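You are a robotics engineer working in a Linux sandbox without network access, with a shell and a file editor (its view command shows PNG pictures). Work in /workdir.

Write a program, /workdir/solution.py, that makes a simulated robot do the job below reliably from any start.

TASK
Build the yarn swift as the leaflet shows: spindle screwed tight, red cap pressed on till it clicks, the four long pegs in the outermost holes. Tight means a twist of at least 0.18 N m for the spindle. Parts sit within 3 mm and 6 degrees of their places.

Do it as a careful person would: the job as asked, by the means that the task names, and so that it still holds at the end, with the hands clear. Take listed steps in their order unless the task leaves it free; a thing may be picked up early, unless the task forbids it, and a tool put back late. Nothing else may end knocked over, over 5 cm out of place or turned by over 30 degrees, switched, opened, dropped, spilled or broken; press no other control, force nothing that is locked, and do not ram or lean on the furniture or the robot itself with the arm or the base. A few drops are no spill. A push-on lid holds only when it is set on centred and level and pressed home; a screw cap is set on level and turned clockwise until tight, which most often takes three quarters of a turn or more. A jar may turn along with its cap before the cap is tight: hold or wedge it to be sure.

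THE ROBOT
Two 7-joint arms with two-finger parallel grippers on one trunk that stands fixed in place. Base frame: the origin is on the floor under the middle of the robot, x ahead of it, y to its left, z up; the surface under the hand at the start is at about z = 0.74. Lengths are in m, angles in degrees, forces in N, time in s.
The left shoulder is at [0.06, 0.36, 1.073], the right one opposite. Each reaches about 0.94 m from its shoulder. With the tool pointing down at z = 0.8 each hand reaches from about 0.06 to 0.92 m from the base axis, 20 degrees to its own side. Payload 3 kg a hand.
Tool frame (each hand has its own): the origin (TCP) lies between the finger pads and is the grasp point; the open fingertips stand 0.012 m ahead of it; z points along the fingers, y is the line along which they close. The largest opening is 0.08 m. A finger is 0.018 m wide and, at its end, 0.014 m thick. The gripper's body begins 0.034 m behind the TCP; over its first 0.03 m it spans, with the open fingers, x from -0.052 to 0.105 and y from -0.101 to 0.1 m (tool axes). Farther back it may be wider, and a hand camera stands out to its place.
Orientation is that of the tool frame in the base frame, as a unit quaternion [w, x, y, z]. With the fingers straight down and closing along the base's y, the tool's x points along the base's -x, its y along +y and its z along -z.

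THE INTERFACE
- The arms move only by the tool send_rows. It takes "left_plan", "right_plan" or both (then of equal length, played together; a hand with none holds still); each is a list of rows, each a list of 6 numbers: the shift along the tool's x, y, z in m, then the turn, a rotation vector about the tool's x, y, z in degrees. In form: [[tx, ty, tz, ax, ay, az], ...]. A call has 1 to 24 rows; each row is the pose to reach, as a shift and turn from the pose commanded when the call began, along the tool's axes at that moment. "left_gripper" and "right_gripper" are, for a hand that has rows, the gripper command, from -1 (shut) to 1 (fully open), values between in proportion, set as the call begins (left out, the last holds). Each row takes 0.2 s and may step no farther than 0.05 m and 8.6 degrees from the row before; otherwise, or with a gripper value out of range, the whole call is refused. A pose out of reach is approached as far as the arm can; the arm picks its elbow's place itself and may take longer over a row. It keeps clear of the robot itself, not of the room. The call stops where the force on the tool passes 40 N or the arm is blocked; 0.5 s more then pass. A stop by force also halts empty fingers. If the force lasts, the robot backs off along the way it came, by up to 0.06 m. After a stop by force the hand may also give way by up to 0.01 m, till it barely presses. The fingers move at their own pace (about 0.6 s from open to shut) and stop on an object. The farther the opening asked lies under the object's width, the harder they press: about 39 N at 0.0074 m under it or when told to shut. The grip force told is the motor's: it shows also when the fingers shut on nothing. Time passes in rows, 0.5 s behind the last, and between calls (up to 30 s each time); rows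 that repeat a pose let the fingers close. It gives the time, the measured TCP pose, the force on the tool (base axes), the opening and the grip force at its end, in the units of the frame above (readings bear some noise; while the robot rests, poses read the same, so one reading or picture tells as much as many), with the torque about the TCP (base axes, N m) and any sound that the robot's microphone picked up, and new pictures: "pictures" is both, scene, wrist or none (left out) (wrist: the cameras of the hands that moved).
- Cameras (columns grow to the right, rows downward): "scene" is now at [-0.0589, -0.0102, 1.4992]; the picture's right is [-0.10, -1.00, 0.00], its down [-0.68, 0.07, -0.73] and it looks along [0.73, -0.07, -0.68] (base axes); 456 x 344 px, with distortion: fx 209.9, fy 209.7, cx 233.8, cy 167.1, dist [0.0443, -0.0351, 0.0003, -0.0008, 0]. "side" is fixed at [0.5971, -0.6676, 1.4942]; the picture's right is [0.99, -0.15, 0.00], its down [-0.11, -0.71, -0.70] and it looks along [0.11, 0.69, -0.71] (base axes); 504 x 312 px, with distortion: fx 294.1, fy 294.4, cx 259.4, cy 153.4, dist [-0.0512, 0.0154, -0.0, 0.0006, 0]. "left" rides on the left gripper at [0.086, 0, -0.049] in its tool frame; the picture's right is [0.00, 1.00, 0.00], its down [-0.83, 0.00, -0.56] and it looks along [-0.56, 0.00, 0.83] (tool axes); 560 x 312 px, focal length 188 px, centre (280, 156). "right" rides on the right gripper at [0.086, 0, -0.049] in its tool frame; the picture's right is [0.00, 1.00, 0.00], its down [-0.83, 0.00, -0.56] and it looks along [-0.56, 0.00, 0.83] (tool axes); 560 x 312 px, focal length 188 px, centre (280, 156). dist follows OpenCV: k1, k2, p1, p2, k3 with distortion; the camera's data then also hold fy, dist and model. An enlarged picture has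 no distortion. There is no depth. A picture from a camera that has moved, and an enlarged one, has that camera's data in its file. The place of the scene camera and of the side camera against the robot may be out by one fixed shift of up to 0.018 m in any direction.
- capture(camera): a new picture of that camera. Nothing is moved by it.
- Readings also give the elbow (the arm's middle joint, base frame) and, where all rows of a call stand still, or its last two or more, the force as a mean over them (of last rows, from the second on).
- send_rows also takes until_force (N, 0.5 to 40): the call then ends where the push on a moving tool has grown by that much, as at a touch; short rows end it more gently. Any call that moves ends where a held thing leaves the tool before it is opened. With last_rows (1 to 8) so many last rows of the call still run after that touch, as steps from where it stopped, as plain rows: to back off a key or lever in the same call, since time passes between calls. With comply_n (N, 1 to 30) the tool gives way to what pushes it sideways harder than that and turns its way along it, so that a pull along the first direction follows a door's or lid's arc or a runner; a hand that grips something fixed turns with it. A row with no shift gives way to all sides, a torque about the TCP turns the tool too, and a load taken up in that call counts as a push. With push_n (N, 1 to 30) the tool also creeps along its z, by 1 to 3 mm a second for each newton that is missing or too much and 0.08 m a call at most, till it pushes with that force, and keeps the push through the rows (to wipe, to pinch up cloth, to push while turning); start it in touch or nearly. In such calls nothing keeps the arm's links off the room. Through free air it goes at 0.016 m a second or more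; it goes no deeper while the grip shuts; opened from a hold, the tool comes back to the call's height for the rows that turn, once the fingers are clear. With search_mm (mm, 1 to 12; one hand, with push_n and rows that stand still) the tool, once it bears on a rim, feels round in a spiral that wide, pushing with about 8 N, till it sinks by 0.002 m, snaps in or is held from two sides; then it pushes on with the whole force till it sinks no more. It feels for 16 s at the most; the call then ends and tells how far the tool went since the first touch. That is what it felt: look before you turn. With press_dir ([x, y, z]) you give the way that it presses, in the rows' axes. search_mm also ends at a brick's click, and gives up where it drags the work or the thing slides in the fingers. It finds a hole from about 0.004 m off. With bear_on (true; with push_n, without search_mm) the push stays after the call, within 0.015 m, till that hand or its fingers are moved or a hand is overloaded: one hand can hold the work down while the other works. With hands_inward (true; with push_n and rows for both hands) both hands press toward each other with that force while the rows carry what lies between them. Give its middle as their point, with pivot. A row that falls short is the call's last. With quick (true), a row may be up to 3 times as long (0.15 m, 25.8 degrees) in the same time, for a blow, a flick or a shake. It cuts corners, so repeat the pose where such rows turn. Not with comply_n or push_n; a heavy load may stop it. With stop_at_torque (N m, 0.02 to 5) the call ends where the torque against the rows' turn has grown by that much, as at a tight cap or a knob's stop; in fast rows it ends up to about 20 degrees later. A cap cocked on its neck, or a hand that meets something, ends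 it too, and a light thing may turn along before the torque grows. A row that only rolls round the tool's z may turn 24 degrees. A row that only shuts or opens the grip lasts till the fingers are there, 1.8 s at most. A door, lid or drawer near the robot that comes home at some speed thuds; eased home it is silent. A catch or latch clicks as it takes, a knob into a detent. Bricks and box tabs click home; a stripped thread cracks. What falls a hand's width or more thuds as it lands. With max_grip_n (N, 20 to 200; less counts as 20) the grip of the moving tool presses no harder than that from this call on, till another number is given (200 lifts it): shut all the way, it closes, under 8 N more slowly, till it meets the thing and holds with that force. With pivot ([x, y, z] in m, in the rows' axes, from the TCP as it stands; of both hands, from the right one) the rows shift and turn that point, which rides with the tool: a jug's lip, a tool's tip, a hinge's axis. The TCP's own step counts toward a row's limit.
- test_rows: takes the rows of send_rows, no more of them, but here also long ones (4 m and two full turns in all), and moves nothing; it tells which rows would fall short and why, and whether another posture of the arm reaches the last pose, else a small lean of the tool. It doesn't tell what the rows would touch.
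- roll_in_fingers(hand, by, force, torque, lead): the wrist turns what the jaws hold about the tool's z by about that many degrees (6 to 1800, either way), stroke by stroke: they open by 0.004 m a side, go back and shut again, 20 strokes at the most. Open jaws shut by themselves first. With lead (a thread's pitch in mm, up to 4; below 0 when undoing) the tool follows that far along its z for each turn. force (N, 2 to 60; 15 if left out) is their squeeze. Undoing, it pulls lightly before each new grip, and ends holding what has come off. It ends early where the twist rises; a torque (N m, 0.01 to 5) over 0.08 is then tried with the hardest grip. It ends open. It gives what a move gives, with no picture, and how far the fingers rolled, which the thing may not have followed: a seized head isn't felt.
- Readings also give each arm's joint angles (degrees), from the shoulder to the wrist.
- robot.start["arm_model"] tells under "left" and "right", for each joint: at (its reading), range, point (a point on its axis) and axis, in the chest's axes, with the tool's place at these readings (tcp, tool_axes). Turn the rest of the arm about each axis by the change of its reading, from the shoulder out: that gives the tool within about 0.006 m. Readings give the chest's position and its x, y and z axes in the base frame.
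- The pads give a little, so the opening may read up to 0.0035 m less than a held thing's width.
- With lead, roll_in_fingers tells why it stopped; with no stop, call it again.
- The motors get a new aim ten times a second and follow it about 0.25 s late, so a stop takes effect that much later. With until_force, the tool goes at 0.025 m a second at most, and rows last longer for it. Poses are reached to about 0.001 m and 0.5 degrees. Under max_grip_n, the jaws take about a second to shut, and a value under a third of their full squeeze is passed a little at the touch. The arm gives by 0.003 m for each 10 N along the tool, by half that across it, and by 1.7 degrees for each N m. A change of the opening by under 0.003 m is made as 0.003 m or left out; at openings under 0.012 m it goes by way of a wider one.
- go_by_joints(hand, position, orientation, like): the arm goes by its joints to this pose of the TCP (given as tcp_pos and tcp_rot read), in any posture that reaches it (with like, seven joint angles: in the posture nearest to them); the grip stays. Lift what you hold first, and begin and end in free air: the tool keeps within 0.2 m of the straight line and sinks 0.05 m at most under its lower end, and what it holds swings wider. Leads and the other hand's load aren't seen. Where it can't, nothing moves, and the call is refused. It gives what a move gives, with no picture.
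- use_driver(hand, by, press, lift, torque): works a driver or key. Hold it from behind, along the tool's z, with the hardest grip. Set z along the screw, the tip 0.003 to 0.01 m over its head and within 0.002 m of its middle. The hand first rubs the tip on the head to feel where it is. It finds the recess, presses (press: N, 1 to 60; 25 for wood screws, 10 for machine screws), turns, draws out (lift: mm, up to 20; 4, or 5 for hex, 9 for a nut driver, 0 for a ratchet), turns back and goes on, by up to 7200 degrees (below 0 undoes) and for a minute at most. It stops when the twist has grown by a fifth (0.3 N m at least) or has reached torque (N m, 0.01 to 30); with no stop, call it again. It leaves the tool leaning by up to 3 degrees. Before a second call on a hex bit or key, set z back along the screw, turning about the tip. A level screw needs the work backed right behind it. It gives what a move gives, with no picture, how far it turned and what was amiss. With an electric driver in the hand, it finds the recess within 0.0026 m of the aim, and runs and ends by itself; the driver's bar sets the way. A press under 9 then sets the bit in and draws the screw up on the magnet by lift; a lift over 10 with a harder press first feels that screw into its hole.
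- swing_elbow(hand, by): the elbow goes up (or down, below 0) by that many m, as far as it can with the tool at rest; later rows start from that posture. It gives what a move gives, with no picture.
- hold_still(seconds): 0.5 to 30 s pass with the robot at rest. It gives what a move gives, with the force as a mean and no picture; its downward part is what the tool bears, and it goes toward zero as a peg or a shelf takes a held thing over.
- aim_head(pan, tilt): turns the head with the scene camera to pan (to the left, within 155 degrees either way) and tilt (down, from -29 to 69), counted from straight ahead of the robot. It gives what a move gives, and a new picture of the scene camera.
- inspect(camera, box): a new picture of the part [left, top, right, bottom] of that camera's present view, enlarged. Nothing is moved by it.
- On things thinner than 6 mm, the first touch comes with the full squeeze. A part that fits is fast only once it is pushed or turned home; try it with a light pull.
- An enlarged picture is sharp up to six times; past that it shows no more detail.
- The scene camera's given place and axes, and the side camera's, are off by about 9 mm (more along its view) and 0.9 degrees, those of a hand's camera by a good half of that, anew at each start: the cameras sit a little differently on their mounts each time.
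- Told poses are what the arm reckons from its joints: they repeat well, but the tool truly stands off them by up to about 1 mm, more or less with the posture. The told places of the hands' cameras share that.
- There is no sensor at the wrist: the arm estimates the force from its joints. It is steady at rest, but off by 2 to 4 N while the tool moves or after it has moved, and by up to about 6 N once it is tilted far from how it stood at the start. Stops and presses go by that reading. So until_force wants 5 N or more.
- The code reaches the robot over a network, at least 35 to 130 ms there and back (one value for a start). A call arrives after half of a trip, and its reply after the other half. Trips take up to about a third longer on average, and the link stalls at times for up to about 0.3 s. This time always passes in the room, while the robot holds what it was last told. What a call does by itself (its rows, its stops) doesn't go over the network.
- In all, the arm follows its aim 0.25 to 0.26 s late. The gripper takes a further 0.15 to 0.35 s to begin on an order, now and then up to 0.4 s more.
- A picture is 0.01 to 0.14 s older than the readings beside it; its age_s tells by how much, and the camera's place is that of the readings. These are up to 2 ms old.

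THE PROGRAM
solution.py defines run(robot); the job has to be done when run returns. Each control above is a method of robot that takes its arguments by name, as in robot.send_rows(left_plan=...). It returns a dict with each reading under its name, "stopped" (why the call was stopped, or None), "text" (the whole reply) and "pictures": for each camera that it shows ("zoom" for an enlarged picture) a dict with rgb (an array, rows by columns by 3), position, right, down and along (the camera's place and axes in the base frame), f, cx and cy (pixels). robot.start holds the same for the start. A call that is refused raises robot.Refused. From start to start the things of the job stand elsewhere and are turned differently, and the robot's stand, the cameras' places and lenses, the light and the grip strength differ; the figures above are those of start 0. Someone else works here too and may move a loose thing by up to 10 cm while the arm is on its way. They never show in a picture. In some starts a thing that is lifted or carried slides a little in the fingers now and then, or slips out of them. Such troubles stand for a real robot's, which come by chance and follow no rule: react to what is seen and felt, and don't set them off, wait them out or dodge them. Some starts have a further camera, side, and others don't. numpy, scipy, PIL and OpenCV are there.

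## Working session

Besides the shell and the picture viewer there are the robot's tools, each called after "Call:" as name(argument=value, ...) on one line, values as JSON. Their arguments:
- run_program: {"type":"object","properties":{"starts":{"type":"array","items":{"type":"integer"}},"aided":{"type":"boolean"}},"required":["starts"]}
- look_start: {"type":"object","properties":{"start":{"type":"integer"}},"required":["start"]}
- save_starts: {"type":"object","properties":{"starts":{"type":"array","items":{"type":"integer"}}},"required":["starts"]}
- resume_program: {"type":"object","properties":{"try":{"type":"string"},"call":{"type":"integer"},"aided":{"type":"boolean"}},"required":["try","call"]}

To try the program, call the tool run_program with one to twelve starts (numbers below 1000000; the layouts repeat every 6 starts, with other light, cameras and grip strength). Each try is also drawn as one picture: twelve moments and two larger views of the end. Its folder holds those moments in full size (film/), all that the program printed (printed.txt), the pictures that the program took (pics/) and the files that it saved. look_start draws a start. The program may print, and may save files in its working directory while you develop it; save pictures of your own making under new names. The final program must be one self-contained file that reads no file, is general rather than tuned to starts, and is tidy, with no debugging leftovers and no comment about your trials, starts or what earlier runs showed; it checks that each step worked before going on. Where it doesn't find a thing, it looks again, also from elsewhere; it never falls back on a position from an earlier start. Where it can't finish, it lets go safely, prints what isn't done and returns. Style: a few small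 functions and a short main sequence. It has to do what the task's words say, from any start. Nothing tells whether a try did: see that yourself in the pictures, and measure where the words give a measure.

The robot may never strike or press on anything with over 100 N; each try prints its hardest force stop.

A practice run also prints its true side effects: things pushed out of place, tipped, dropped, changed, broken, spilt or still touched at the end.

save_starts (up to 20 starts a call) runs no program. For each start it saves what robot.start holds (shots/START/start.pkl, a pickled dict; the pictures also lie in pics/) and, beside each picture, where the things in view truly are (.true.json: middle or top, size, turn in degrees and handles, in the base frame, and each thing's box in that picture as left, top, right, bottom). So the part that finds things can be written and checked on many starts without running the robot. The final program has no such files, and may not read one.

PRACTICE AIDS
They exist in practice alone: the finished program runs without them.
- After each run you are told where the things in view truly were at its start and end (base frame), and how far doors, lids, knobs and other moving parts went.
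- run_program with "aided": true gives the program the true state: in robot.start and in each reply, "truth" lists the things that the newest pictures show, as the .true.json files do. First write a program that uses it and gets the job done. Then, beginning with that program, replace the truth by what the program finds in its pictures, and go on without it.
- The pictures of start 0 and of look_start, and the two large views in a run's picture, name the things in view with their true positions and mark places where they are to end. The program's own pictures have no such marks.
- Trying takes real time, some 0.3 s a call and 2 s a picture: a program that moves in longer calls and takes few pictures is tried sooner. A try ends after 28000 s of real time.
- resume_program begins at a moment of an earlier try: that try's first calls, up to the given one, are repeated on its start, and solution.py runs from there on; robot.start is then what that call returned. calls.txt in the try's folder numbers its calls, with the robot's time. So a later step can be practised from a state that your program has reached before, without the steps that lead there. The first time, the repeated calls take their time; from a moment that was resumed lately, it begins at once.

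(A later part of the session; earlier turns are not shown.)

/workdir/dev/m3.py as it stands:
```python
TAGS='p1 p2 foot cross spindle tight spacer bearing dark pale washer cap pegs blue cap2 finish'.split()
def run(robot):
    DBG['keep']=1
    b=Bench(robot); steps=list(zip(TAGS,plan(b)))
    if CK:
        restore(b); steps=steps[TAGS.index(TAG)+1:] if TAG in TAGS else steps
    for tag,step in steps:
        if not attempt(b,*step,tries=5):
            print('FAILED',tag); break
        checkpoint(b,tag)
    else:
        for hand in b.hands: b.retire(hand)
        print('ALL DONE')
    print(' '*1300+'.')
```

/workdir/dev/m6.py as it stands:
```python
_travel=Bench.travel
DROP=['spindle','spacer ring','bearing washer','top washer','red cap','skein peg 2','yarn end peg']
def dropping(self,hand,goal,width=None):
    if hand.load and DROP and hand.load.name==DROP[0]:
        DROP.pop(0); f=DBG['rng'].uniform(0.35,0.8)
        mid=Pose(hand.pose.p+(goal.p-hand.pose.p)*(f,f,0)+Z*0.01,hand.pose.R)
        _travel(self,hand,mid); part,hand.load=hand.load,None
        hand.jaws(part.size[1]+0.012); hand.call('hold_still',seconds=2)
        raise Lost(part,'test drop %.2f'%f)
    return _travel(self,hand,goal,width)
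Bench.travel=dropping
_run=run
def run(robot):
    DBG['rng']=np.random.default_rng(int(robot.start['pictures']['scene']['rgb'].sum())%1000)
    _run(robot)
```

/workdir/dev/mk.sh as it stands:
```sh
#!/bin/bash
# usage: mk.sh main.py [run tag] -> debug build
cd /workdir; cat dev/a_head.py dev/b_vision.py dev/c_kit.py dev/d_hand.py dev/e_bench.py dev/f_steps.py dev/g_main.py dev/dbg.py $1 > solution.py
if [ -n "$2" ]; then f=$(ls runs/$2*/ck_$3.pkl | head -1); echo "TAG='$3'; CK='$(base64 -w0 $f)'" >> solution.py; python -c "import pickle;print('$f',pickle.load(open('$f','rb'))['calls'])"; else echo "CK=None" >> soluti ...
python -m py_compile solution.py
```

```bash
cd /workdir; cat dev/e_bench.py
```

```text
# ---------------------------------------------------------------- the bench

HOVER = 0.075
HIGH = 0.97


def both_ways(pose):
    return [pose, pose * flat(0, 0, 0, 180)]


def nearer_way(pose, like):
    return min(both_ways(pose), key=lambda way: abs(wrap(way.yaw - like.yaw)))


def any_way(pose):
    return [flat(*pose.p, yaw) for yaw in range(0, 360, 10)]


def bar_grips(offsets, tilts):
    """Grips across a bar, as the tool's pose in the bar's frame; the bar's middle lies on the camera's side."""
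    return [Pose(-towards(side) * offset * MM + Z * 0.016, tool(side, tilt))
            for offset in offsets for tilt in tilts for side in (0, 180)]


def round_grips(part, height, tilts, depths=(0,)):
    """Grips on an upright round part, those with the camera on its far side first."""
    away = heading(part.pose.p - vec(0.06, np.sign(part.pose.p[1]) * 0.36, 0)) - part.pose.yaw
    axes = [tool(away + side, tilt) for tilt in tilts for side in sorted(range(-90, 91, 10), key=abs)]
    return [Pose((Z * height - R[:, 2] * depth) * MM, R) for depth in depths for R in axes]


def fallen_grips(part, shares, tilts, sides=(180,)):
    """Grips at these shares of the length of a round part that fell over; at side 180 the camera faces its foot."""
    axes = [turn(-Y * 90 * round(part.pose.lean / 90)) @ tool(side, tilt) for tilt in tilts for side in sides]
    return [Pose(Z * share * part.size[2] - R[:, 2] * depth * MM, R)
            for R in axes for share in shares for depth in (2, 5, 7.5, 10.5)]


def loose_grips(part):
    """Any grip by which a part can be moved about on the table."""
    if not part.is_round:
        grips = bar_grips((35, 60, -35, 80, -60, 95, -80, 108, -100), (0, 10, 20, 30, -10, 40))
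        return [grip for grip in grips if part.distance((part.pose * grip)(BODY * MM)) > 3 * MM]
    if part.pose.lean > 45:
        return fallen_grips(part, (0.6, 0.75, 0.9), (0, 20, 40), (180, 0))
    return round_grips(part, part.size[2] / 2 / MM, (0,), (0, 11))


class Bench(Kit):
    """Both hands, and where everything was last seen."""

    def __init__(self, robot):
        super().__init__()
        reading, self.sounds = dict(robot.start), []
        self.hands = [Hand(robot, name, reading, self.sounds) for name in ("right", "left")]
        self.edge = None
        self.helper = None
        self.surveys = 0

    # ------------------------------------------------------------ moving

    def clearance(self, points, skip=()):
        return min([t.distance(points) for t in self.things if t.pose and t not in skip], default=1)

    def admits(self, hand, tcp, part, margin=2 * MM, shut=False):
        """Whether the hand can hold the part at this pose without touching anything else."""
        if not hand.reaches(tcp.moved((tcp.p - hand.shoulder) * margin)):
            return False
        points = tcp(gripper_hull(0 if shut else part.size[1] + 0.012))
        return points[:, 2].min() > TABLE + MM and self.clearance(points, [part]) > margin

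    def travel(self, hand, goal, width=None):
        """Goes to the goal at the lowest height at which the way is clear, even if a round load slides down."""
        points = gripper_hull(max(hand.opening, width or 0))
        if hand.load:
            sag = Z * 0.02 * (hand.load.is_round and hand.load.pose.lean < 30)
            points = np.vstack([points, hand.grasp(hand.load.hull), hand.grasp(hand.load.hull - sag)])
        elif hand.pose.p[2] > HIGH:
            hand.straighten()
        start, lowest = hand.pose, min(max(hand.pose.p[2], goal.p[2]), 0.92)
        for z in np.arange(lowest, lowest + 0.25, 0.012):
            up, over = (pose.moved(Z * max(0, z - pose.p[2])) for pose in (start, goal))
            swept = np.vstack([pose(points) for pose in hand.path(up, over, 0.02, 5)])
            if self.clearance(swept, [hand.load]) > 0.009 and swept[:, 2].min() > TABLE + 2 * MM:
                break
        stopped = hand.move(up, over, step=0.025 if hand.load else 0.04, width=width)["stopped"]
        if stopped or z > goal.p[2] and not hand.approach(goal):
            raise Trouble(f"the {hand.name} hand was stopped on its way")

    def retire(self, hand):
        rest = Pose((0.52, 0.5 * hand.sign, 0.98), tool(45 * hand.sign, 0))
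        if norm(hand.pose.p - rest.p) > 0.01 and hand is not self.helper:
            self.travel(hand, rest)

    def nearest(self, point):
        return min(self.hands, key=lambda hand: norm(hand.shoulder - point))

    def other(self, hand):
        return next(other for other in self.hands if other is not hand)

    def make_way(self, hand):
        self.retire(self.other(hand))

    def points_near(self, point):
        """Points on the table, the nearest first."""
        points = [vec(self.edge + x, y, TABLE) for x in np.arange(0.05, 0.3, 0.04) for y in grid(0.56, 0.04)]
        return sorted(points, key=lambda p: norm(p - point))

    # ------------------------------------------------------------ looking

    def overlook(self, hand):
        """Takes the hand high over the table, to another place each time."""
        x, y = ((0.57, 0.22), (0.6, 0.36), (0.53, 0.28))[self.surveys % 3]
        if not self.surveys:
            hand.rise(max(0.0, 1.0 - hand.pose.p[2]))
        self.travel(hand, Pose((x, y * hand.sign, 1.04), tool(0, 38)), None if hand.load else 0.08)

    def survey(self):
        """Looks over the whole table and notes where the trays and the loose bars lie."""
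        for hand in sorted(self.hands, key=lambda hand: hand.sign * hand.pose.p[1]):
            self.overlook(hand)
        self.surveys += 1
        for hand in self.hands:
            if not hand.calibrated:
                hand.calibrate()
        pictures = [hand.picture() for hand in self.hands]
        floor = top_view(pictures, TABLE, ("table", "white"))[:, 80:-80].mean(1) < 0.3
        self.edge = self.edge or CELLS[np.flatnonzero(floor[:70]).max(initial=0), 0, 0]
        found = [t for t in self.things if t.built]
        for kind in ([self.board], [self.dark], [self.pale], [self.holder, self.foot, self.cross]):
            sought = [t for t in kind if not t.built and not self.holding(t)]
            places = [flat(*t.pose.p[:2], TABLE, t.pose.yaw) for t in sought if t.pose]
            places += self.spots(pictures, kind[0], 0.015, found, len(kind) + 1)
            if self.board in kind:
                places += [place * flat(0, 0, 0, 90) for place in places]
            for pose, quality, thing in self.identify(sought, places):
                if quality > 0.6 and thing not in found and all(norm(pose.p - t.pose.p) > 0.025 for t in found):
                    thing.pose, thing.astray = nearer_way(thing.levelled(pose), thing.pose or pose), False
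                    found.append(thing)
        for tray, mark in ((self.holder, self.blue), (self.board, self.cap)):
            for seen in self.spots(pictures, mark, 0.042) if tray.pose and not mark.pose else []:
                tray.pose = min(both_ways(tray.pose), key=lambda p: norm((p * mark.slot).p - seen.p))
        for thing in self.things:
            if thing.tray and thing.tray.pose and not (thing.astray or self.holding(thing)):
                thing.pose = thing.tray.pose * thing.slot
        missing = [t.name for t in self.things if not t.pose]
        if missing:
            raise Trouble("not found: " + ", ".join(missing))

    def spots(self, pictures, thing, height, taken=(), count=1, lying=False):
        """Where patches of the thing's colour and shape show, apart from the things that are taken."""
        view = top_view(pictures, TABLE + height, thing.colours) * (CELLS[..., 0] > self.edge)
        width = 2 * thing.blocks[:, 1].max()
        for other in taken:
            cells = np.abs((CELLS - other.pose.p[:2]) @ other.pose.R[:2, :2])
            view[np.all(cells < other.size[:2] / 2 + 8 * MM, axis=2)] = 0
        shape = (thing.size[2], 0.014, False) if lying else (max(thing.size[0], width), width, thing.is_round)
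        found = patches(view.astype(np.float32), *shape, count)
        return [flat(x, y, TABLE, yaw) for score, x, y, yaw in found if score > 0.3]

    def identify(self, things, places):
        """How well each thing fits about at each place on the table, as (pose, quality, thing), the best first."""
        fits = []
        for place in places:
            sure = [pose for pose, quality, _ in fits if quality > 0.88]
            if len(sure) < len(things) and all(norm(place.p - pose.p) > 0.02 for pose in sure):
                hand = min(self.hands, key=lambda hand: norm(hand.pose.p - place.p))
                picture = hand.picture(place(things[0].hull), 0.03)
                for thing in things:
                    guesses = scan(picture, thing.outline, place, 40, 6, count=3)
                    fits.append((*best_fit(picture, thing.outline, guesses, (20, 20, 3, 0.5, 0.5, 9)), thing))
                pose, quality, thing = max(fits[-len(things):], key=lambda f: f[1])  # DEBUG
                log_fit(picture, thing.outline, pose, quality, thing.name, ["%.2f" % f[1] for f in fits[-len(things):]], prior=place)  # DEBUG
        return sorted(fits, key=lambda found: -found[1])

    def settle(self, part, pose):
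        """Where the part would come to rest on whatever lies under this pose."""
        middle = Z * part.size[2] / 2
        under = [t for t in self.things if t is not part and t.distance(pose(part.hull)) < 0.03]

        def dropped(roll, pitch):
            swung = pose.swung(roll * towards(along) + pitch * towards(along + 90), pose(middle))
            points = swung(part.hull)
            room = [over[beside < 0].min(initial=1) for t in under for beside, over in t.gaps(points)]
            return swung.moved(-Z * min(room + [points[:, 2].min() - TABLE]))

        along = heading(pose.R[:, 2] if pose.lean > 45 else pose.R[:, 0])
        rolls, pitches = [0] if pose.lean > 45 else grid(18, 6), grid(24, 1)
        if part.is_slim and pose.lean < 45:
            return dropped(0, 0)
        return min((dropped(roll, pitch) for roll in rolls for pitch in pitches), key=lambda p: p(middle)[2])

    def steadied(self, part, pose, within):
        """A loose part's measured pose, set down on what lies under it if it nearly rests there."""
        rest = pose if part.built else self.settle(part, part.levelled(pose))
        return rest if np.abs(rest(part.hull) - pose(part.hull)).max() < within else pose

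    def whereabouts(self, thing, picture):
        """The poses that a thing gone astray may have, in groups that one close look covers."""
        if thing.built:
            height = thing.pose.p[2] - TABLE
            spots = self.spots([picture], thing, height + thing.size[2], (), 3)
            return [[thing.pose]] + [[spot.moved(Z * height)] for spot in spots]
        taken = [t for t in self.things if (t.is_round or t.colours == thing.colours)
                 and t is not thing and not t.built and not t.astray]
        spots = [spot for lying in {False, thing.is_slim} for spot in self.spots([picture], thing, 0.02, taken, 4, lying)]
        spots = sorted(spots + [flat(*thing.middle[:2], TABLE, thing.pose.yaw)], key=lambda spot: norm(spot.p - thing.middle))
        known = [[pose] for pose in (thing.tray and thing.tray.pose * thing.slot, thing.seat) if pose]
        return known + [thing.rests(spot) for spot in spots]

    def examine(self, hand, thing, poses):
        """The best fit near these poses, or on top of what lies there, and its quality."""
        def best(poses):
            guesses = [guess for pose in poses for guess in scan(picture, thing.outline, pose, 22, 8, count=2)]
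            return best_fit(picture, thing.outline, guesses, (9, 9, lean, lean, lean, 3))

        lean = 0.3 if thing.built else 2
        picture = self.view(hand, thing, 30, np.vstack([pose(thing.hull) for pose in poses]))
        fits = [best(poses)]
        for pose in [] if thing.built else [thing.levelled(fits[0][0]), *poses[:3]]:
            settled = self.settle(thing, pose)
            fits += [best([settled])] if norm(settled.p - pose.p) > 2 * MM else []
        log_fit(picture, thing.outline, *max(fits, key=lambda found: found[1]), thing.name, "find", prior=poses[0])  # DEBUG
        return max(fits, key=lambda found: found[1])

    def find(self, thing):
        """Looks from above, and from two more places, for a thing that fell or was knocked."""
        last, slot = thing.middle, thing.tray and thing.tray.pose * thing.slot
        hand = self.nearest(last)
        self.make_way(hand)
        for x, y in ((-0.1, 0), (-0.04, 0.12), (-0.14, -0.08)):
            above = (np.clip(last[0] + x, 0.5, 0.72), np.clip(last[1] + y * hand.sign, -0.55, 0.55), 1.0)
            self.travel(hand, Pose(above, tool(0, 38)), None if hand.load else 0.08)
            pose, quality = None, 0.52
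            for poses in self.whereabouts(thing, hand.picture()):
                if quality < 0.66:
                    pose, quality = max((pose, quality), self.examine(hand, thing, poses), key=lambda found: found[1])
            if pose:
                self.place(thing, self.steadied(thing, pose if thing.is_round else nearer_way(pose, thing.pose), 6 * MM))
                thing.tray = thing.tray if slot and norm(pose.p - slot.p) < 9 * MM else None
                return
        thing.pose = slot or thing.pose

    def view(self, hand, thing, margin, points=None):
        """A picture of the thing, with all that may hide it."""
        if points is None:
            points = thing.pose(thing.hull[np.abs(thing.hull[:, 0]) < 0.125])
        picture = hand.picture(points, (margin + 4) * MM)
        for other in self.things:
            if other.pose and other not in (thing, thing.whole):
                picture.screens += other.screens(MM if other is hand.load else -2 * MM)
        return picture

    def sight(self, hand, thing, half, swing=0, spread=None, points=None, outline=None):
        """Measures a thing that stands within half (mm) and swing (degrees) of where it was last seen."""
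        outline, upright = outline or thing.outline, thing.pose.lean < 3
        play = thing.play if upright else 0.2
        askew = abs(wrap(thing.pose.lean, 90)) > 3
        spread = spread or ((9, 9, 2, 3, 3, 3) if askew else (9, 9, 0.5, play, play, 3))
        swing = 0 if thing.is_round and upright else swing or half / 3
        picture = self.view(hand, thing, half, points)
        guesses = scan(picture, outline, thing.pose, half, swing, pivot=thing.pose.p if thing.built else None)
        pose, quality = best_fit(picture, outline, guesses, spread)
        log_fit(picture, outline, pose, quality, thing.name, prior=thing.pose)  # DEBUG
        if quality < 0.52:
            raise Lost(thing, "is not seen where it should be")
        self.place(thing, self.steadied(thing, pose, 2 * MM) if thing.is_round and not thing.tray else pose)

    def place(self, thing, pose):
        """Notes a thing's pose; if it is part of the swift, the other parts go with it."""
        hub, was, whole = self.foot.pose.p, thing.pose, thing.whole
        shift, spin = (pose.p - was.p) * (1, 1, 0), wrap(pose.yaw - was.yaw) * (not thing.is_round)
        if norm((was.p - hub)[:2]) > 0.05:
            shift, spin = 0, wrap(heading(pose.p - hub) - heading(was.p - hub))
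        group = self.rotor if whole in self.rotor else [self.foot, self.cross]
        for other in self.things if whole.built else ():
            angle = Z * spin * (other in group)
            other.seat = other.seat and other.seat.swung(angle, hub).moved(shift)
            other.pose = other.pose.swung(angle, hub).moved(shift) if other.built else other.pose
        thing.pose = pose

    def seated(self, part):
        """Whether the part was last seen in its seat; if so it counts as built from now on."""
        seen, seat = part.pose, part.seat
        if seat and not self.holding(part) and not part.built:
            if norm(seen.p - seat.p) < 9 * MM and seen.p[2] - seat.p[2] < 3 * MM and seen.lean < 5:
                part.pose, part.tray, part.built = seat, None, True
                self.place(part, flat(*seen.p[:2], seat.p[2], seen.yaw))
        return part.built

    # ------------------------------------------------------------ handling

    def holding(self, part):
        return next((hand for hand in self.hands if hand.load is part), None)

    def choose(self, part, pose, grips, goals, margin=2 * MM, shut=False):
        """The first grip, and its hand, that serves with the part at the pose and at one of its goals, if any."""
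        hands = sorted(set(self.hands) - {self.helper}, key=lambda hand: norm(hand.shoulder - pose.p))
        for grip in grips:
            for hand in hands:
                ends = (self.admits(hand, goal * grip, part, shut=shut) for goal in goals)
                if self.admits(hand, pose * grip, part, margin, shut) and (not goals or any(ends)):
                    return hand, grip
        return None, None

    def close_on(self, hand, part, grip):
        goal = part.pose * grip
        if not (hand.approach(goal.moved(Z * 0.03)) and hand.approach(goal, 0.7 * MM)):
            hand.rise(0.03, step=0.01)
            raise Lost(part, "cannot be reached: the hand meets something")
        hand.jaws(0)

    def pick(self, part, grips, goals):
        """Finds the part and closes a hand on it."""
        if self.holding(part):
            return self.holding(part)
        for half in (14, 4):
            hand, grip = self.choose(part, part.pose, grips, goals)
            if not hand:
                raise Trouble(f"no way to grip the {part.name}")
            hover = (part.pose * grip).moved(Z * HOVER)
            if half < 14 and norm(hover.p - hand.pose.p) < 0.02 and norm(rotvec(hover.R @ hand.pose.R.T)) < 12:
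                break
            self.make_way(hand)
            self.travel(hand, hover, part.size[1] + 0.012)
            self.sight(hand, part, half)
        self.close_on(hand, part, grip)
        hand.load, hand.grasp, hand.origin = part, hand.pose.inverse() * part.pose, part.pose
        hand.grasp.p[1] -= hand.grasp(grip.p)[1]
        hand.feel_load()
        return hand

    def check_load(self, hand):
        """Measures anew how the load sits in the fingers; it may have slid or swung between them."""
        def measure(picture, pose, half, swing):
            guesses = scan(picture, part.outline, pose, half, swing, hand.pose.R.T[[0, 2]], hand.pose.p, 1 + half // 5)
            return best_fit(picture, part.outline, guesses, [3] * 6)

        hand.feel_load()
        part = hand.load
        picture = self.view(hand, part, 2)
        pose, quality = measure(picture, part.pose, 2, 0)
        log_fit(picture, part.outline, pose, quality, "held " + part.name, prior=part.pose)  # DEBUG
        if quality < 0.8:
            picture = self.view(hand, part, 30)
            for half, swing in ((10, 10), (24, 2), (40, 24)):
                other = measure(picture, part.pose, half, swing)
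                if other[1] > quality + 0.1:
                    pose, quality = other
                    log_fit(picture, part.outline, pose, quality, "held " + part.name, "wide", prior=part.pose)  # DEBUG
        if quality < 0.5:
            raise Trouble(f"the {part.name} is not seen in the fingers")
        hand.grasp, part.pose = hand.pose.inverse() * pose, pose

    def release(self, hand):
        part, hand.load = hand.load, None
        hand.relax()
        hand.jaws(part.size[1] + 0.012)
        hand.rise(HOVER, step=0.02)

    def put_back(self, hand):
        """Returns the load, if there is one, to where it was taken."""
        if hand.load:
            hand.load.astray = True
            self.make_way(hand)
            self.travel(hand, hand.origin.moved(Z * 0.04) * hand.grasp.inverse())
            with suppress(Trouble):
                self.check_load(hand)
        if hand.load:
            hand.ease(hand.origin, (0.018, 0.012))
            self.release(hand)
```

```bash
cd /workdir; cat dev/f_steps.py
```

```text
# ---------------------------------------------------------------- moving parts about

def drag(bench, part):
    """Draws a part to where it can be gripped, with the shut fingers on its top; gives whether there was a way."""
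    def serves(way):
        swept = np.vstack([hull + way * share for share in (0.25, 0.5, 0.75, 1)])
        return (bench.clearance(swept, [part]) > min(room, 0.01) and swept[:, 0].min() > bench.edge
                and bench.choose(part, part.pose.moved(way), loose_grips(part), (), 0.012)[0])

    hull = part.pose(part.hull)
    room = bench.clearance(hull, [part]) - 2 * MM
    ways = [towards(yaw) * length for length in (0.03, 0.06, 0.09) for yaw in range(0, 360, 30)]
    tops = [vec(*part.pose((x, 0, part.size[2] / 2))[:2], hull[:, 2].max() + 5 * MM)
            for x in ((0,) if part.is_round else (0.035, -0.035, 0.07, -0.07, 0.1, -0.1))]
    axes = [tool(side, tilt) for tilt in (0, 15, 30, 40) for side in range(0, 360, 15)]
    touches = [part.pose.inverse() * Pose(top - R[:, 2] * 0.012, R) for top in tops for R in axes]
    if not bench.choose(part, part.pose, touches, (), shut=True)[0]:
        return False
    for way in filter(serves, ways):
        hand, touch = bench.choose(part, part.pose, touches, [part.pose.moved(way)], shut=True)
        if hand:
            bench.make_way(hand)
            bench.travel(hand, (part.pose * touch).moved(Z * HOVER), 0.04)
            bench.sight(hand, part, 10)
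            hand.jaws(0)
            hand.approach(part.pose * touch)
            hand.press(8)
            hand.slide(hand.pose.moved(way), 8)
            hand.rise(HOVER, step=0.01)
            bench.find(part)
            return True
    return False


def shift(bench, part, goal):
    """Moves a part to another place on the table."""
    hand = take(bench, part, loose_grips(part), [goal])
    hand.rise(5 * MM)
    bench.travel(hand, goal.moved(Z * 5 * MM) * hand.grasp.inverse())
    bench.check_load(hand)
    hand.carry(goal, step=2 * MM, until_force=8)
    bench.release(hand)
    part.pose = goal
    bench.sight(hand, part, 10)


def spin(bench, angle):
    """Turns the arms on the spindle."""
    def arc(arm, grip):
        return [arm.pose.moved(0, Z * a) * grip for a in np.linspace(0, angle, 2 + int(abs(angle) / 4))]

    ways = [(hand, arm, grip) for grip in bar_grips((100,), (0, 15, -15)) for arm in (bench.dark, bench.pale)
            for hand in reversed(bench.hands) if not hand.load and bench.admits(hand, arm.pose * grip, arm)
            and all(hand.reaches(pose.moved(pose.p / 50)) for pose in arc(arm, grip))]
    if not ways:
        raise Trouble("no way to turn the arms")
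    hand, arm, grip = ways[0]
    bench.make_way(hand)
    bench.travel(hand, (arm.pose * grip).moved(Z * HOVER), 0.042)
    bench.sight(hand, arm, 4, 8)
    bench.close_on(hand, arm, grip)
    hand.follow(arc(arm, arm.pose.inverse() * hand.pose), until_force=12)
    bench.place(arm, flat(*arm.pose.p, (hand.pose * grip.inverse()).yaw))
    hand.jaws(0.042)
    hand.rise(HOVER, step=0.02)
    bench.sight(hand, arm, 4, 5)


def take(bench, part, grips, goals):
    """Grips a part; one that lies awkwardly is first drawn to a free place."""
    def serves(place):
        return (bench.clearance(place(part.hull), [part]) > 0.03 and bench.choose(part, place, grips, goals, 0.015)[0]
                and bench.choose(part, part.pose, loose_grips(part), [place])[0])

    def within_reach(grips, goals=()):
        return bench.holding(part) or bench.choose(part, part.pose, grips, goals)[0]

    for _ in range(4):
        if within_reach(grips, goals) or within_reach(loose_grips(part)):
            break
        if not drag(bench, part) and bench.pale.built:
            spin(bench, 25)
    else:
        raise Lost(part, "lies where no hand can grip it")
    if not within_reach(grips, goals):
        spins = (0,) if part.is_round and part.pose.lean < 45 else (0, 45, -45, 90, -90, 135, -135, 180)
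        places = (part.levelled(part.pose, point, a) for point in bench.points_near(part.middle) for a in spins)
        place = next(filter(serves, places), None)
        if not place:
            raise Trouble(f"no room to grip the {part.name}")
        shift(bench, part, place)
    return bench.pick(part, grips, goals)


def stand_up(bench, part):
    """Brings a round part that fell over upright: a peg between the fingers, any other on the table."""
    def way(point, yaw):
        """The tool's poses with the part's foot on the table: tilted back as far as it goes, and upright."""
        start = part.laid(point, yaw, lean)
        return start * hand.grasp.inverse(), Pose(start.p + Z * (height + 8 * MM), tool(yaw + 180))

    share, tilt = {bench.cap: (0.5, 40), bench.spindle: (0.8, 45)}.get(part, (0.75, 40))
    hand = take(bench, part, fallen_grips(part, (share,), (tilt,)), ())
    hand.rise(0.03, step=0.005)
    bench.check_load(hand)
    hull, height = hand.grasp.inverse()(gripper_hull(hand.opening)), hand.grasp.inverse()(Z * 8 * MM)[2]
    lean = next(a for a in range(0, 180, 3) if part.laid(Z * 0, 0, a)(hull)[:, 2].min() > 2 * MM)
    for point in bench.points_near(part.middle):
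        start, end = way(point, heading(point - hand.shoulder) + 135 * hand.sign + 180)
        if all(bench.admits(hand, pose.moved(Z * 2 * MM), part, 0.02) for pose in (start, end)):
            break
    else:
        raise Trouble(f"no room to stand the {part.name} up")
    bench.travel(hand, start.moved(Z * 8 * MM))
    hand.move(start, step=2 * MM, until_force=8)
    if part not in bench.rotor:
        bench.release(hand)
        return bench.find(part)
    hand.press(12)
    hand.slide(end, 12)
    hand.relax()
    hand.grasp = hand.pose.inverse() * flat(*hand.pose.p[:2], TABLE, part.pose.yaw)
    hand.rise(0.03, step=0.005)
    bench.check_load(hand)


def set_upright(bench, part):
    """Sees to it that a round part is upright, wherever it is."""
    for _ in range(3):
        if part.pose.lean > 45:
            stand_up(bench, part)
    if part.pose.lean > 45:
        raise Trouble(f"the {part.name} lies on its side")


# ---------------------------------------------------------------- joining parts

SHAFT = 81.5


def over(part, z, yaw=0):
    """The place on a part's axis, z mm over the table."""
    return flat(*part.pose((0, 0, part.size[2]))[:2], TABLE + z * MM, yaw)


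def on_shaft(part):
    """A stacked part's outline together with the shaft."""
    bottom = (part.pose.p[2] - TABLE) / MM
    return part.outline if part.name == "spindle" else with_shaft(part.outline, part.size[2] / MM + 1, SHAFT - bottom)


def aim(bench, hand, target, seats, entry, reach, **look):
    """Sees the load and its target from one place, beside the way in, then brings the load over its seat."""
    def effort(seat):
        tcp = seat.moved(Z * entry) * hand.grasp.inverse()
        cramped = sum(not bench.admits(hand, tcp, part, margin) for margin in (0, 0.012))
        return abs(hand.side(tcp) - hand.side(hand.pose)) + 400 * cramped

    part = hand.load
    hand.rise(max(0.025, seats()[0].p[2] + entry + 0.01 - part.pose.p[2]), step=0.005)
    bench.make_way(hand)
    for height in (0.03, 0.01):
        tcp = min(seats(), key=effort) * hand.grasp.inverse()
        aside = turn(Z * hand.side(tcp)) @ (-0.027 * X if part.is_round else 0.06 * Y)
        bench.travel(hand, tcp.moved(Z * (entry + height) + aside))
        bench.check_load(hand)
    centre = seats()[0].p
    points = np.vstack([centre + Z * entry, flat(*centre[:2], target.pose.p[2])(circle(reach, 0)[:, :3] * MM)])
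    bench.sight(hand, target, 6 if target.is_round else 12, points=points, **look)
    part.seat = min(seats(), key=lambda seat: abs(wrap(seat.yaw - part.pose.yaw)))
    if effort(part.seat) > 800:
        raise Trouble(f"the {part.name} sits badly in the fingers")
    hand.carry(part.seat.moved(Z * (entry + 0.005)), step=0.02)


def lower(hand, edges, stop=0):
    """Brings the load down past the edges at these heights, to `stop` over its seat."""
    if not hand.ease(hand.load.seat, edges, stop):
        hand.carry(hand.load.seat.moved(Z * (edges[0] + 0.018)), step=4 * MM)
        raise Trouble(f"the {hand.load.name} does not go down")


def let_go(bench, hand):
    """Releases the load and checks that it sits in its seat."""
    part = hand.load
    bench.release(hand)
    part.pose = part.seat
    lean = part.play if part.is_round else 2
    bench.sight(hand, part, 6, spread=(5, 5, 3, lean, lean, 3))
    if not bench.seated(part):
        raise Trouble(f"the {part.name} does not sit in its place")


# ---------------------------------------------------------------- the feet and the spindle

TIGHT = 0.18
# The cross foot's way into the lap, as shifts (mm) and tilts about its middle (degrees): each notch
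# takes hold of the other foot with one wall first and draws it into line.
LAP = [(42, 3, 30, 0, 10), (42, 3, 20, 0, 10), (42, -2, 20, 0, 10), (42, -9, 16.5, 0, 0), (42, -9, 13, 4, 0),
       (2.5, -9, 10, 4, 0), (-2, -9, 9.8, 4, 0), (-9, -9, 8, 0, 0), (-9, -9, 0, 0, 0)]


def park(bench, arm):
    """Lays an arm aside, along the table's edge, to clear the middle."""
    places = [flat(bench.edge + x, y, TABLE, 90) for y in (-0.44, -0.5, 0.5) for x in np.arange(0.04, 0.2, 0.005)]
    free = [p for p in places if bench.clearance(p(arm.hull), [arm]) > 0.034]
    if not free:
        raise Trouble(f"no room for the {arm.name}")
    if bench.holding(arm) or norm(free[0].p - arm.pose.p) > 0.02:
        shift(bench, arm, nearer_way(free[0], arm.pose))


def set_foot(bench):
    """Brings the foot to a place that both hands reach and where the arms can swing."""
    def room(place):
        feet = np.vstack([place(bench.foot.hull), (place * flat(0, 0, 0, 90))(bench.cross.hull)])
        arms = place(circle(230, 55)[:, :3] * MM)
        return min(bench.clearance(feet, [bench.foot]), bench.clearance(arms) + 0.01, 0.025)

    places = [flat(bench.edge + x, y, TABLE, 90) for x in (0.14, 0.16, 0.18) for y in (-0.03, -0.06, 0, -0.09, 0.03)]
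    shift(bench, bench.foot, nearer_way(max(places, key=room), bench.foot.pose))
    bench.foot.built = True


def cross_feet(bench, cross):
    def seats():
        return both_ways(flat(*bench.foot.pose.p[:2], TABLE, bench.foot.pose.yaw + 90))

    hand = take(bench, cross, bar_grips((35,), (0, 10, -10, 20)), seats())
    aim(bench, hand, bench.foot, seats, 0.02, 80)
    way = max(both_ways(cross.seat), key=lambda way: (way.inverse() * cross.seat * hand.grasp.inverse()).p[0])
    poses = [way * Pose(vec(x, y, z) * MM, turn((roll, pitch, 0))) * way.inverse() * cross.seat
             for x, y, z, pitch, roll in LAP]
    hand.carry(poses[0])
    for pose in poses[1:]:
        if not hand.approach(pose * hand.grasp.inverse(), 1.5 * MM, 2 * MM):
            break
    if cross.pose.p[2] > TABLE + 3 * MM:
        hand.rise(0.025, step=4 * MM)
        raise Trouble("the cross foot does not go into the lap")
    bench.place(bench.foot, flat(*poses[-1].p, bench.foot.pose.yaw))
    let_go(bench, hand)


def set_spindle(bench, spindle):
    def seats():
        return any_way(over(bench.cross, 10))

    set_upright(bench, spindle)
    hand = bench.pick(spindle, round_grips(spindle, 56, (0,)), seats())
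    aim(bench, hand, bench.cross, seats, 0.01, 25)
    lower(hand, (0.01,))
    hand.load, spindle.tray, spindle.built = None, None, True


def wind(hand, shaft):
    """Turns the spindle by its shaft until it is down and the fingers begin to slide on it."""
    for _ in range(12):
        hand.jaws(0.02)
        hand.move(Pose(shaft, tool(hand.mid_side(hand.pose) + 140)), step=0.01, spin=8.4)
        hand.jaws(0)
        hand.press(15)
        height = hand.pose.p[2]
        hand.press(15, 270, 48)
        sunk = height - hand.pose.p[2]
        print("   stroke", "%.1f" % (sunk / MM), hand.pose.p)  # DEBUG
        hand.relax()
        if sunk > 3.5 * MM:
            break
    hand.jaws(0.05)


def tighten(bench, hand, push):
    """Twists the spindle by its collar while pressing the feet on the table; gives whether it is tight."""
    cross, radius, spin = bench.cross, 0.015, 30
    grip = Pose((*cross.pose.p[:2], TABLE + 0.042), tool(heading(cross.pose.p - hand.shoulder) + 10 * hand.sign, 40))
    hand.move(hand.pose.moved(Z * 0.04), grip.moved(Z * 0.06))
    bench.sight(hand, cross, 8, 45)
    before = cross.pose.yaw
    hand.move(grip.moved((cross.pose.p - grip.p) * (1, 1, 0)), step=0.005, until_force=10)
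    hand.jaws(0)
    hand.press(push)
    height = hand.pose.p[2]
    hand.press(push, spin, 12)
    sunk = height - hand.pose.p[2]
    hand.relax()
    hand.jaws(0.05)
    hand.rise(0.06)
    bench.sight(hand, cross, 8, spin + 2)
    # Pads that slide round the collar slide down it too, in the ratio of the twisting force to the push.
    twist = radius * push * radius * np.radians(spin) / sunk if sunk > MM else 0
    print("   feet turned %.1f sunk %.1f twist %.2f" % (wrap(before - cross.pose.yaw), sunk / MM, twist))  # DEBUG
    return twist > 1.2 * TIGHT or wrap(before - cross.pose.yaw) > 4


def screw_spindle(bench):
    spindle = bench.spindle
    hand = min(bench.hands, key=lambda hand: norm(hand.pose.p - spindle.pose.p))
    spindle.pose = over(spindle, 2)
    for push in (10, 8, 10, 6):
        if hand.opening > 0.02:
            bench.make_way(hand)
            bench.travel(hand, Pose(spindle.pose.p + Z * 0.115, tool(hand.mid_side(spindle.pose) + 140)), 0.05)
            bench.sight(hand, bench.cross, 8)
        wind(hand, vec(*spindle.pose.p[:2], TABLE + 0.062))
        if tighten(bench, hand, push):
            bench.sight(hand, spindle, 3, spread=(1, 1, 6, 0.5, 0.5, 3))
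            height, spindle.pose = spindle.pose.p[2] - TABLE, over(spindle, 2)
            if height < 5 * MM:
                return
    raise Trouble("the spindle does not get tight")


# ---------------------------------------------------------------- the stack on the spindle

def stack_ring(bench, ring, below, z):
    def seats():
        return any_way(over(below, z))

    def free(gap):
        return bench.admits(hand, ring.seat.moved(Z * gap) * hand.grasp.inverse(), ring, 0)

    entry = (SHAFT - z) * MM
    grips = round_grips(ring, ring.size[2] / 2 / MM, (25, 10, 0), (7, 9, 11))
    hand = take(bench, ring, grips, [seat.moved(Z * entry) for seat in seats()])
    aim(bench, hand, below, seats, entry, 22, outline=on_shaft(below))
    lower(hand, (entry,), next(filter(free, np.arange(0.5, 12) * MM), 0.008))
    let_go(bench, hand)


def stack_arm(bench, arm, below, along, angle):
    def seats():
        return both_ways(over(below, 51, along.pose.yaw + angle))

    entry = (SHAFT - 51) * MM
    hand = take(bench, arm, bar_grips((30,), (0, 10, -10, 20)), [seat.moved(Z * entry) for seat in seats()])
    aim(bench, hand, below, seats, entry, 22 if below.is_round else 70, outline=on_shaft(below))
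    lower(hand, (entry,) if below.is_round else (entry - 0.008, 0.008))
    let_go(bench, hand)


def clicked(bench):
    """Whether the cap has been heard to snap on, and not to pop off since."""
    heard = " ".join(bench.sounds)
    return heard.rfind("snap") > heard.rfind("pop")


def press_cap(bench):
    def seats():
        return any_way(over(bench.pale, 73))

    cap, entry = bench.cap, (SHAFT - 73) * MM
    if not clicked(bench):
        cap.built = False
        set_upright(bench, cap)
        hand = take(bench, cap, round_grips(cap, 15, (0,)), [seat.moved(Z * entry) for seat in seats()])
        aim(bench, hand, bench.pale, seats, entry, 70, outline=on_shaft(bench.pale))
        hand.ease(cap.seat, (entry,), entry - 3 * MM)
        for force in (12, 20, 28):
            if not clicked(bench):
                hand.press(force, rows=6)
        if not clicked(bench):
            raise Trouble("the red cap does not click")
        bench.release(hand)
    cap.pose, cap.tray, cap.built = cap.seat, None, True


# ---------------------------------------------------------------- the pegs

def socket(arm, radius):
    """The stretch of an arm round one of its holes."""
    def outline(eye):
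        edges = arm.outline(eye + X * radius) - vec(radius, 0, 0, 0, 0, 0)
        return edges[np.abs(edges[:, 0]) < 50]

    hole = Thing(f"hole in the {arm.name}", (40, 30, 16), arm.colours, outline)
    hole.pose, hole.whole = arm.pose * Pose(X * radius * MM), arm
    return hole


def peg_in(bench, hole):
    return next((p for p in bench.rotor if p.is_round and p.built and norm(p.pose.p - hole.pose.p) < 0.03), None)


def brace(bench, hand, hole):
    """Sets the hand's shut fingers just over this end of an arm, or over its peg, so that it cannot rise."""
    def pose():
        poses = (Pose(part.pose(Z * part.size[2]) + Z * 0.0135, tool(hole.pose.yaw + side)) for side in (0, 180))
        return min(poses, key=lambda pose: abs(hand.side(pose) - hand.mid_side(pose)))

    part = peg_in(bench, hole) or hole
    bench.make_way(hand)
    bench.travel(hand, pose().moved(Z * 0.05), 0.05)
    bench.sight(hand, part, 8, 2, (9, 9, 1, 2, 2, 3))
    hand.jaws(0)
    hand.move(pose().moved(Z * 0.008))
    hand.move(pose(), step=0.002)
    bench.helper = hand


def push_home(hand, helper):
    """Pushes the peg into its hole in small steps, while the helper keeps the arm level."""
    seat, stop, free = hand.load.seat, helper.pose.moved(-Z * MM), hand.force[2]
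    log = []  # DEBUG
    for _ in range(30):
        height, push = hand.load.pose.p[2] - seat.p[2], hand.force[2] - free
        log.append("%.0f:%.0f" % (height / MM, push))  # DEBUG
        if push > (28 if height > 0 else 16) or height < -7 * MM:
            break
        hand.carry(seat.moved(Z * (height - 2.5 * MM)))
        helper.move(stop)
    print("   push", *log)  # DEBUG
    for _ in range(8):
        if hand.force[2] - free > 5:
            hand.rise(1.5 * MM)
            helper.rise(1.5 * MM)
    if height > MM:
        hand.rise(0.02, step=4 * MM)
    helper.rise(0.03, step=4 * MM)
    if height > MM:
        raise Trouble(f"the {hand.load.name} does not go into its hole")


def set_peg(bench, peg, places):
    """Pushes the peg into the nearest of these holes that is still free."""
    def seats():
        return [seat for seat in any_way(flat(*hole.pose(Z * 2 * MM)))
                if abs((seat * hand.grasp.inverse()).R[:, 1] @ hole.pose.R[:, 0]) < 0.1]

    def bearing(place):
        return wrap(heading(socket(*place).pose.p - bench.dark.pose.p) - 90 * hand.sign)

    set_upright(bench, peg)
    hand = bench.holding(peg) or bench.nearest(peg.pose.p)
    begun = peg.seat and not hand.load and norm(peg.pose.p - peg.seat.p) < 0.014
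    arm, radius = min((p for p in places if not peg_in(bench, socket(*p))), key=lambda p: abs(bearing(p)))
    if abs(bearing((arm, radius))) > 22 and not begun:
        spin(bench, -bearing((arm, radius)))
    brace(bench, bench.other(hand), socket(arm, -np.sign(radius) * 210))
    hole = socket(arm, radius)
    bench.pick(peg, round_grips(peg, peg.size[2] / MM - 16, (0, 15, 30)), any_way(hole.pose.moved(Z * 0.03)))
    if begun:
        peg.seat = flat(*peg.pose.p[:2], peg.seat.p[2], peg.pose.yaw)
    else:
        aim(bench, hand, hole, seats, 0.014, 30, spread=(9, 9, 3, 1, 1, 3))
    bench.helper = None
    push_home(hand, bench.other(hand))
    let_go(bench, hand)


def set_skein_pegs(bench):
    """Sets the long pegs in the outermost holes; one that fell over comes last."""
    holes = [(arm, radius) for arm in (bench.dark, bench.pale) for radius in (210, -210)]
    while loose := [peg for peg in bench.pegs if not bench.seated(peg)]:
        set_peg(bench, min(loose, key=lambda peg: (not bench.holding(peg), peg.pose.lean > 20)), holes)


def set_arms(bench):
    """Turns the arms to halfway between the feet."""
    for _ in range(3):
        angle = wrap(bench.foot.pose.yaw + 45 - bench.dark.pose.yaw, 180)
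        if abs(angle) < 3:
            return
        spin(bench, angle)
```

```bash
cd /workdir; cat dev/s.sh; cat dev/m5.py; cat dev/m3.py dev/m6.py > dev/m7.py; dev/mk.sh dev/m7.py; wc solution.py
```

```text
#!/bin/bash
# s.sh RUN : one line of events per start
for d in /workdir/runs/$1_*; do echo "== $(basename $d): $(grep -vE '^ +(fit|#|stroke|push|eased|feet|calib)|^[ .]*$' $d/printed.txt | awk '/^CHECKPOINT/{last=$2"@"$3; next}{printf "[%s] %s; ",last,$0}' | cut -c1-${W:-700})"; done
TAGS='p1 p2 foot cross spindle tight spacer bearing dark pale washer cap pegs blue cap2 finish'.split()
_travel=Bench.travel
def dropping(self,hand,goal,width=None):
    if hand.load and DROP and hand.load.name==DROP[0][0]:
        name,f,dz=DROP.pop(0)
        mid=Pose(hand.pose.p+(goal.p-hand.pose.p)*(f,f,0)+Z*dz,hand.pose.R)
        _travel(self,hand,mid); part,hand.load=hand.load,None
        hand.jaws(part.size[1]+0.012); hand.call('hold_still',seconds=2)
        raise Lost(part,'test drop')
    return _travel(self,hand,goal,width)
Bench.travel=dropping
def run(robot):
    DBG['keep']=1
    b=Bench(robot); steps=list(zip(TAGS,plan(b)))
    if CK:
        restore(b); steps=steps[TAGS.index(TAG)+1:] if TAG in TAGS else steps
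    for tag,step in steps:
        if tag not in ONLY or (CK and TAG not in TAGS and tag!='x' and TAGS.index(tag)<TAGS.index(ONLY[0])): continue
        if TAG not in TAGS and tag==ONLY[0]: b.helper=None; recover(b,False)
        if not attempt(b,*step,tries=3):
            print('FAILED',tag); break
        checkpoint(b,tag)
    else: print('ALL DONE')
    print(' '*1300+'.')
 1668  9895 79717 solution.py
```

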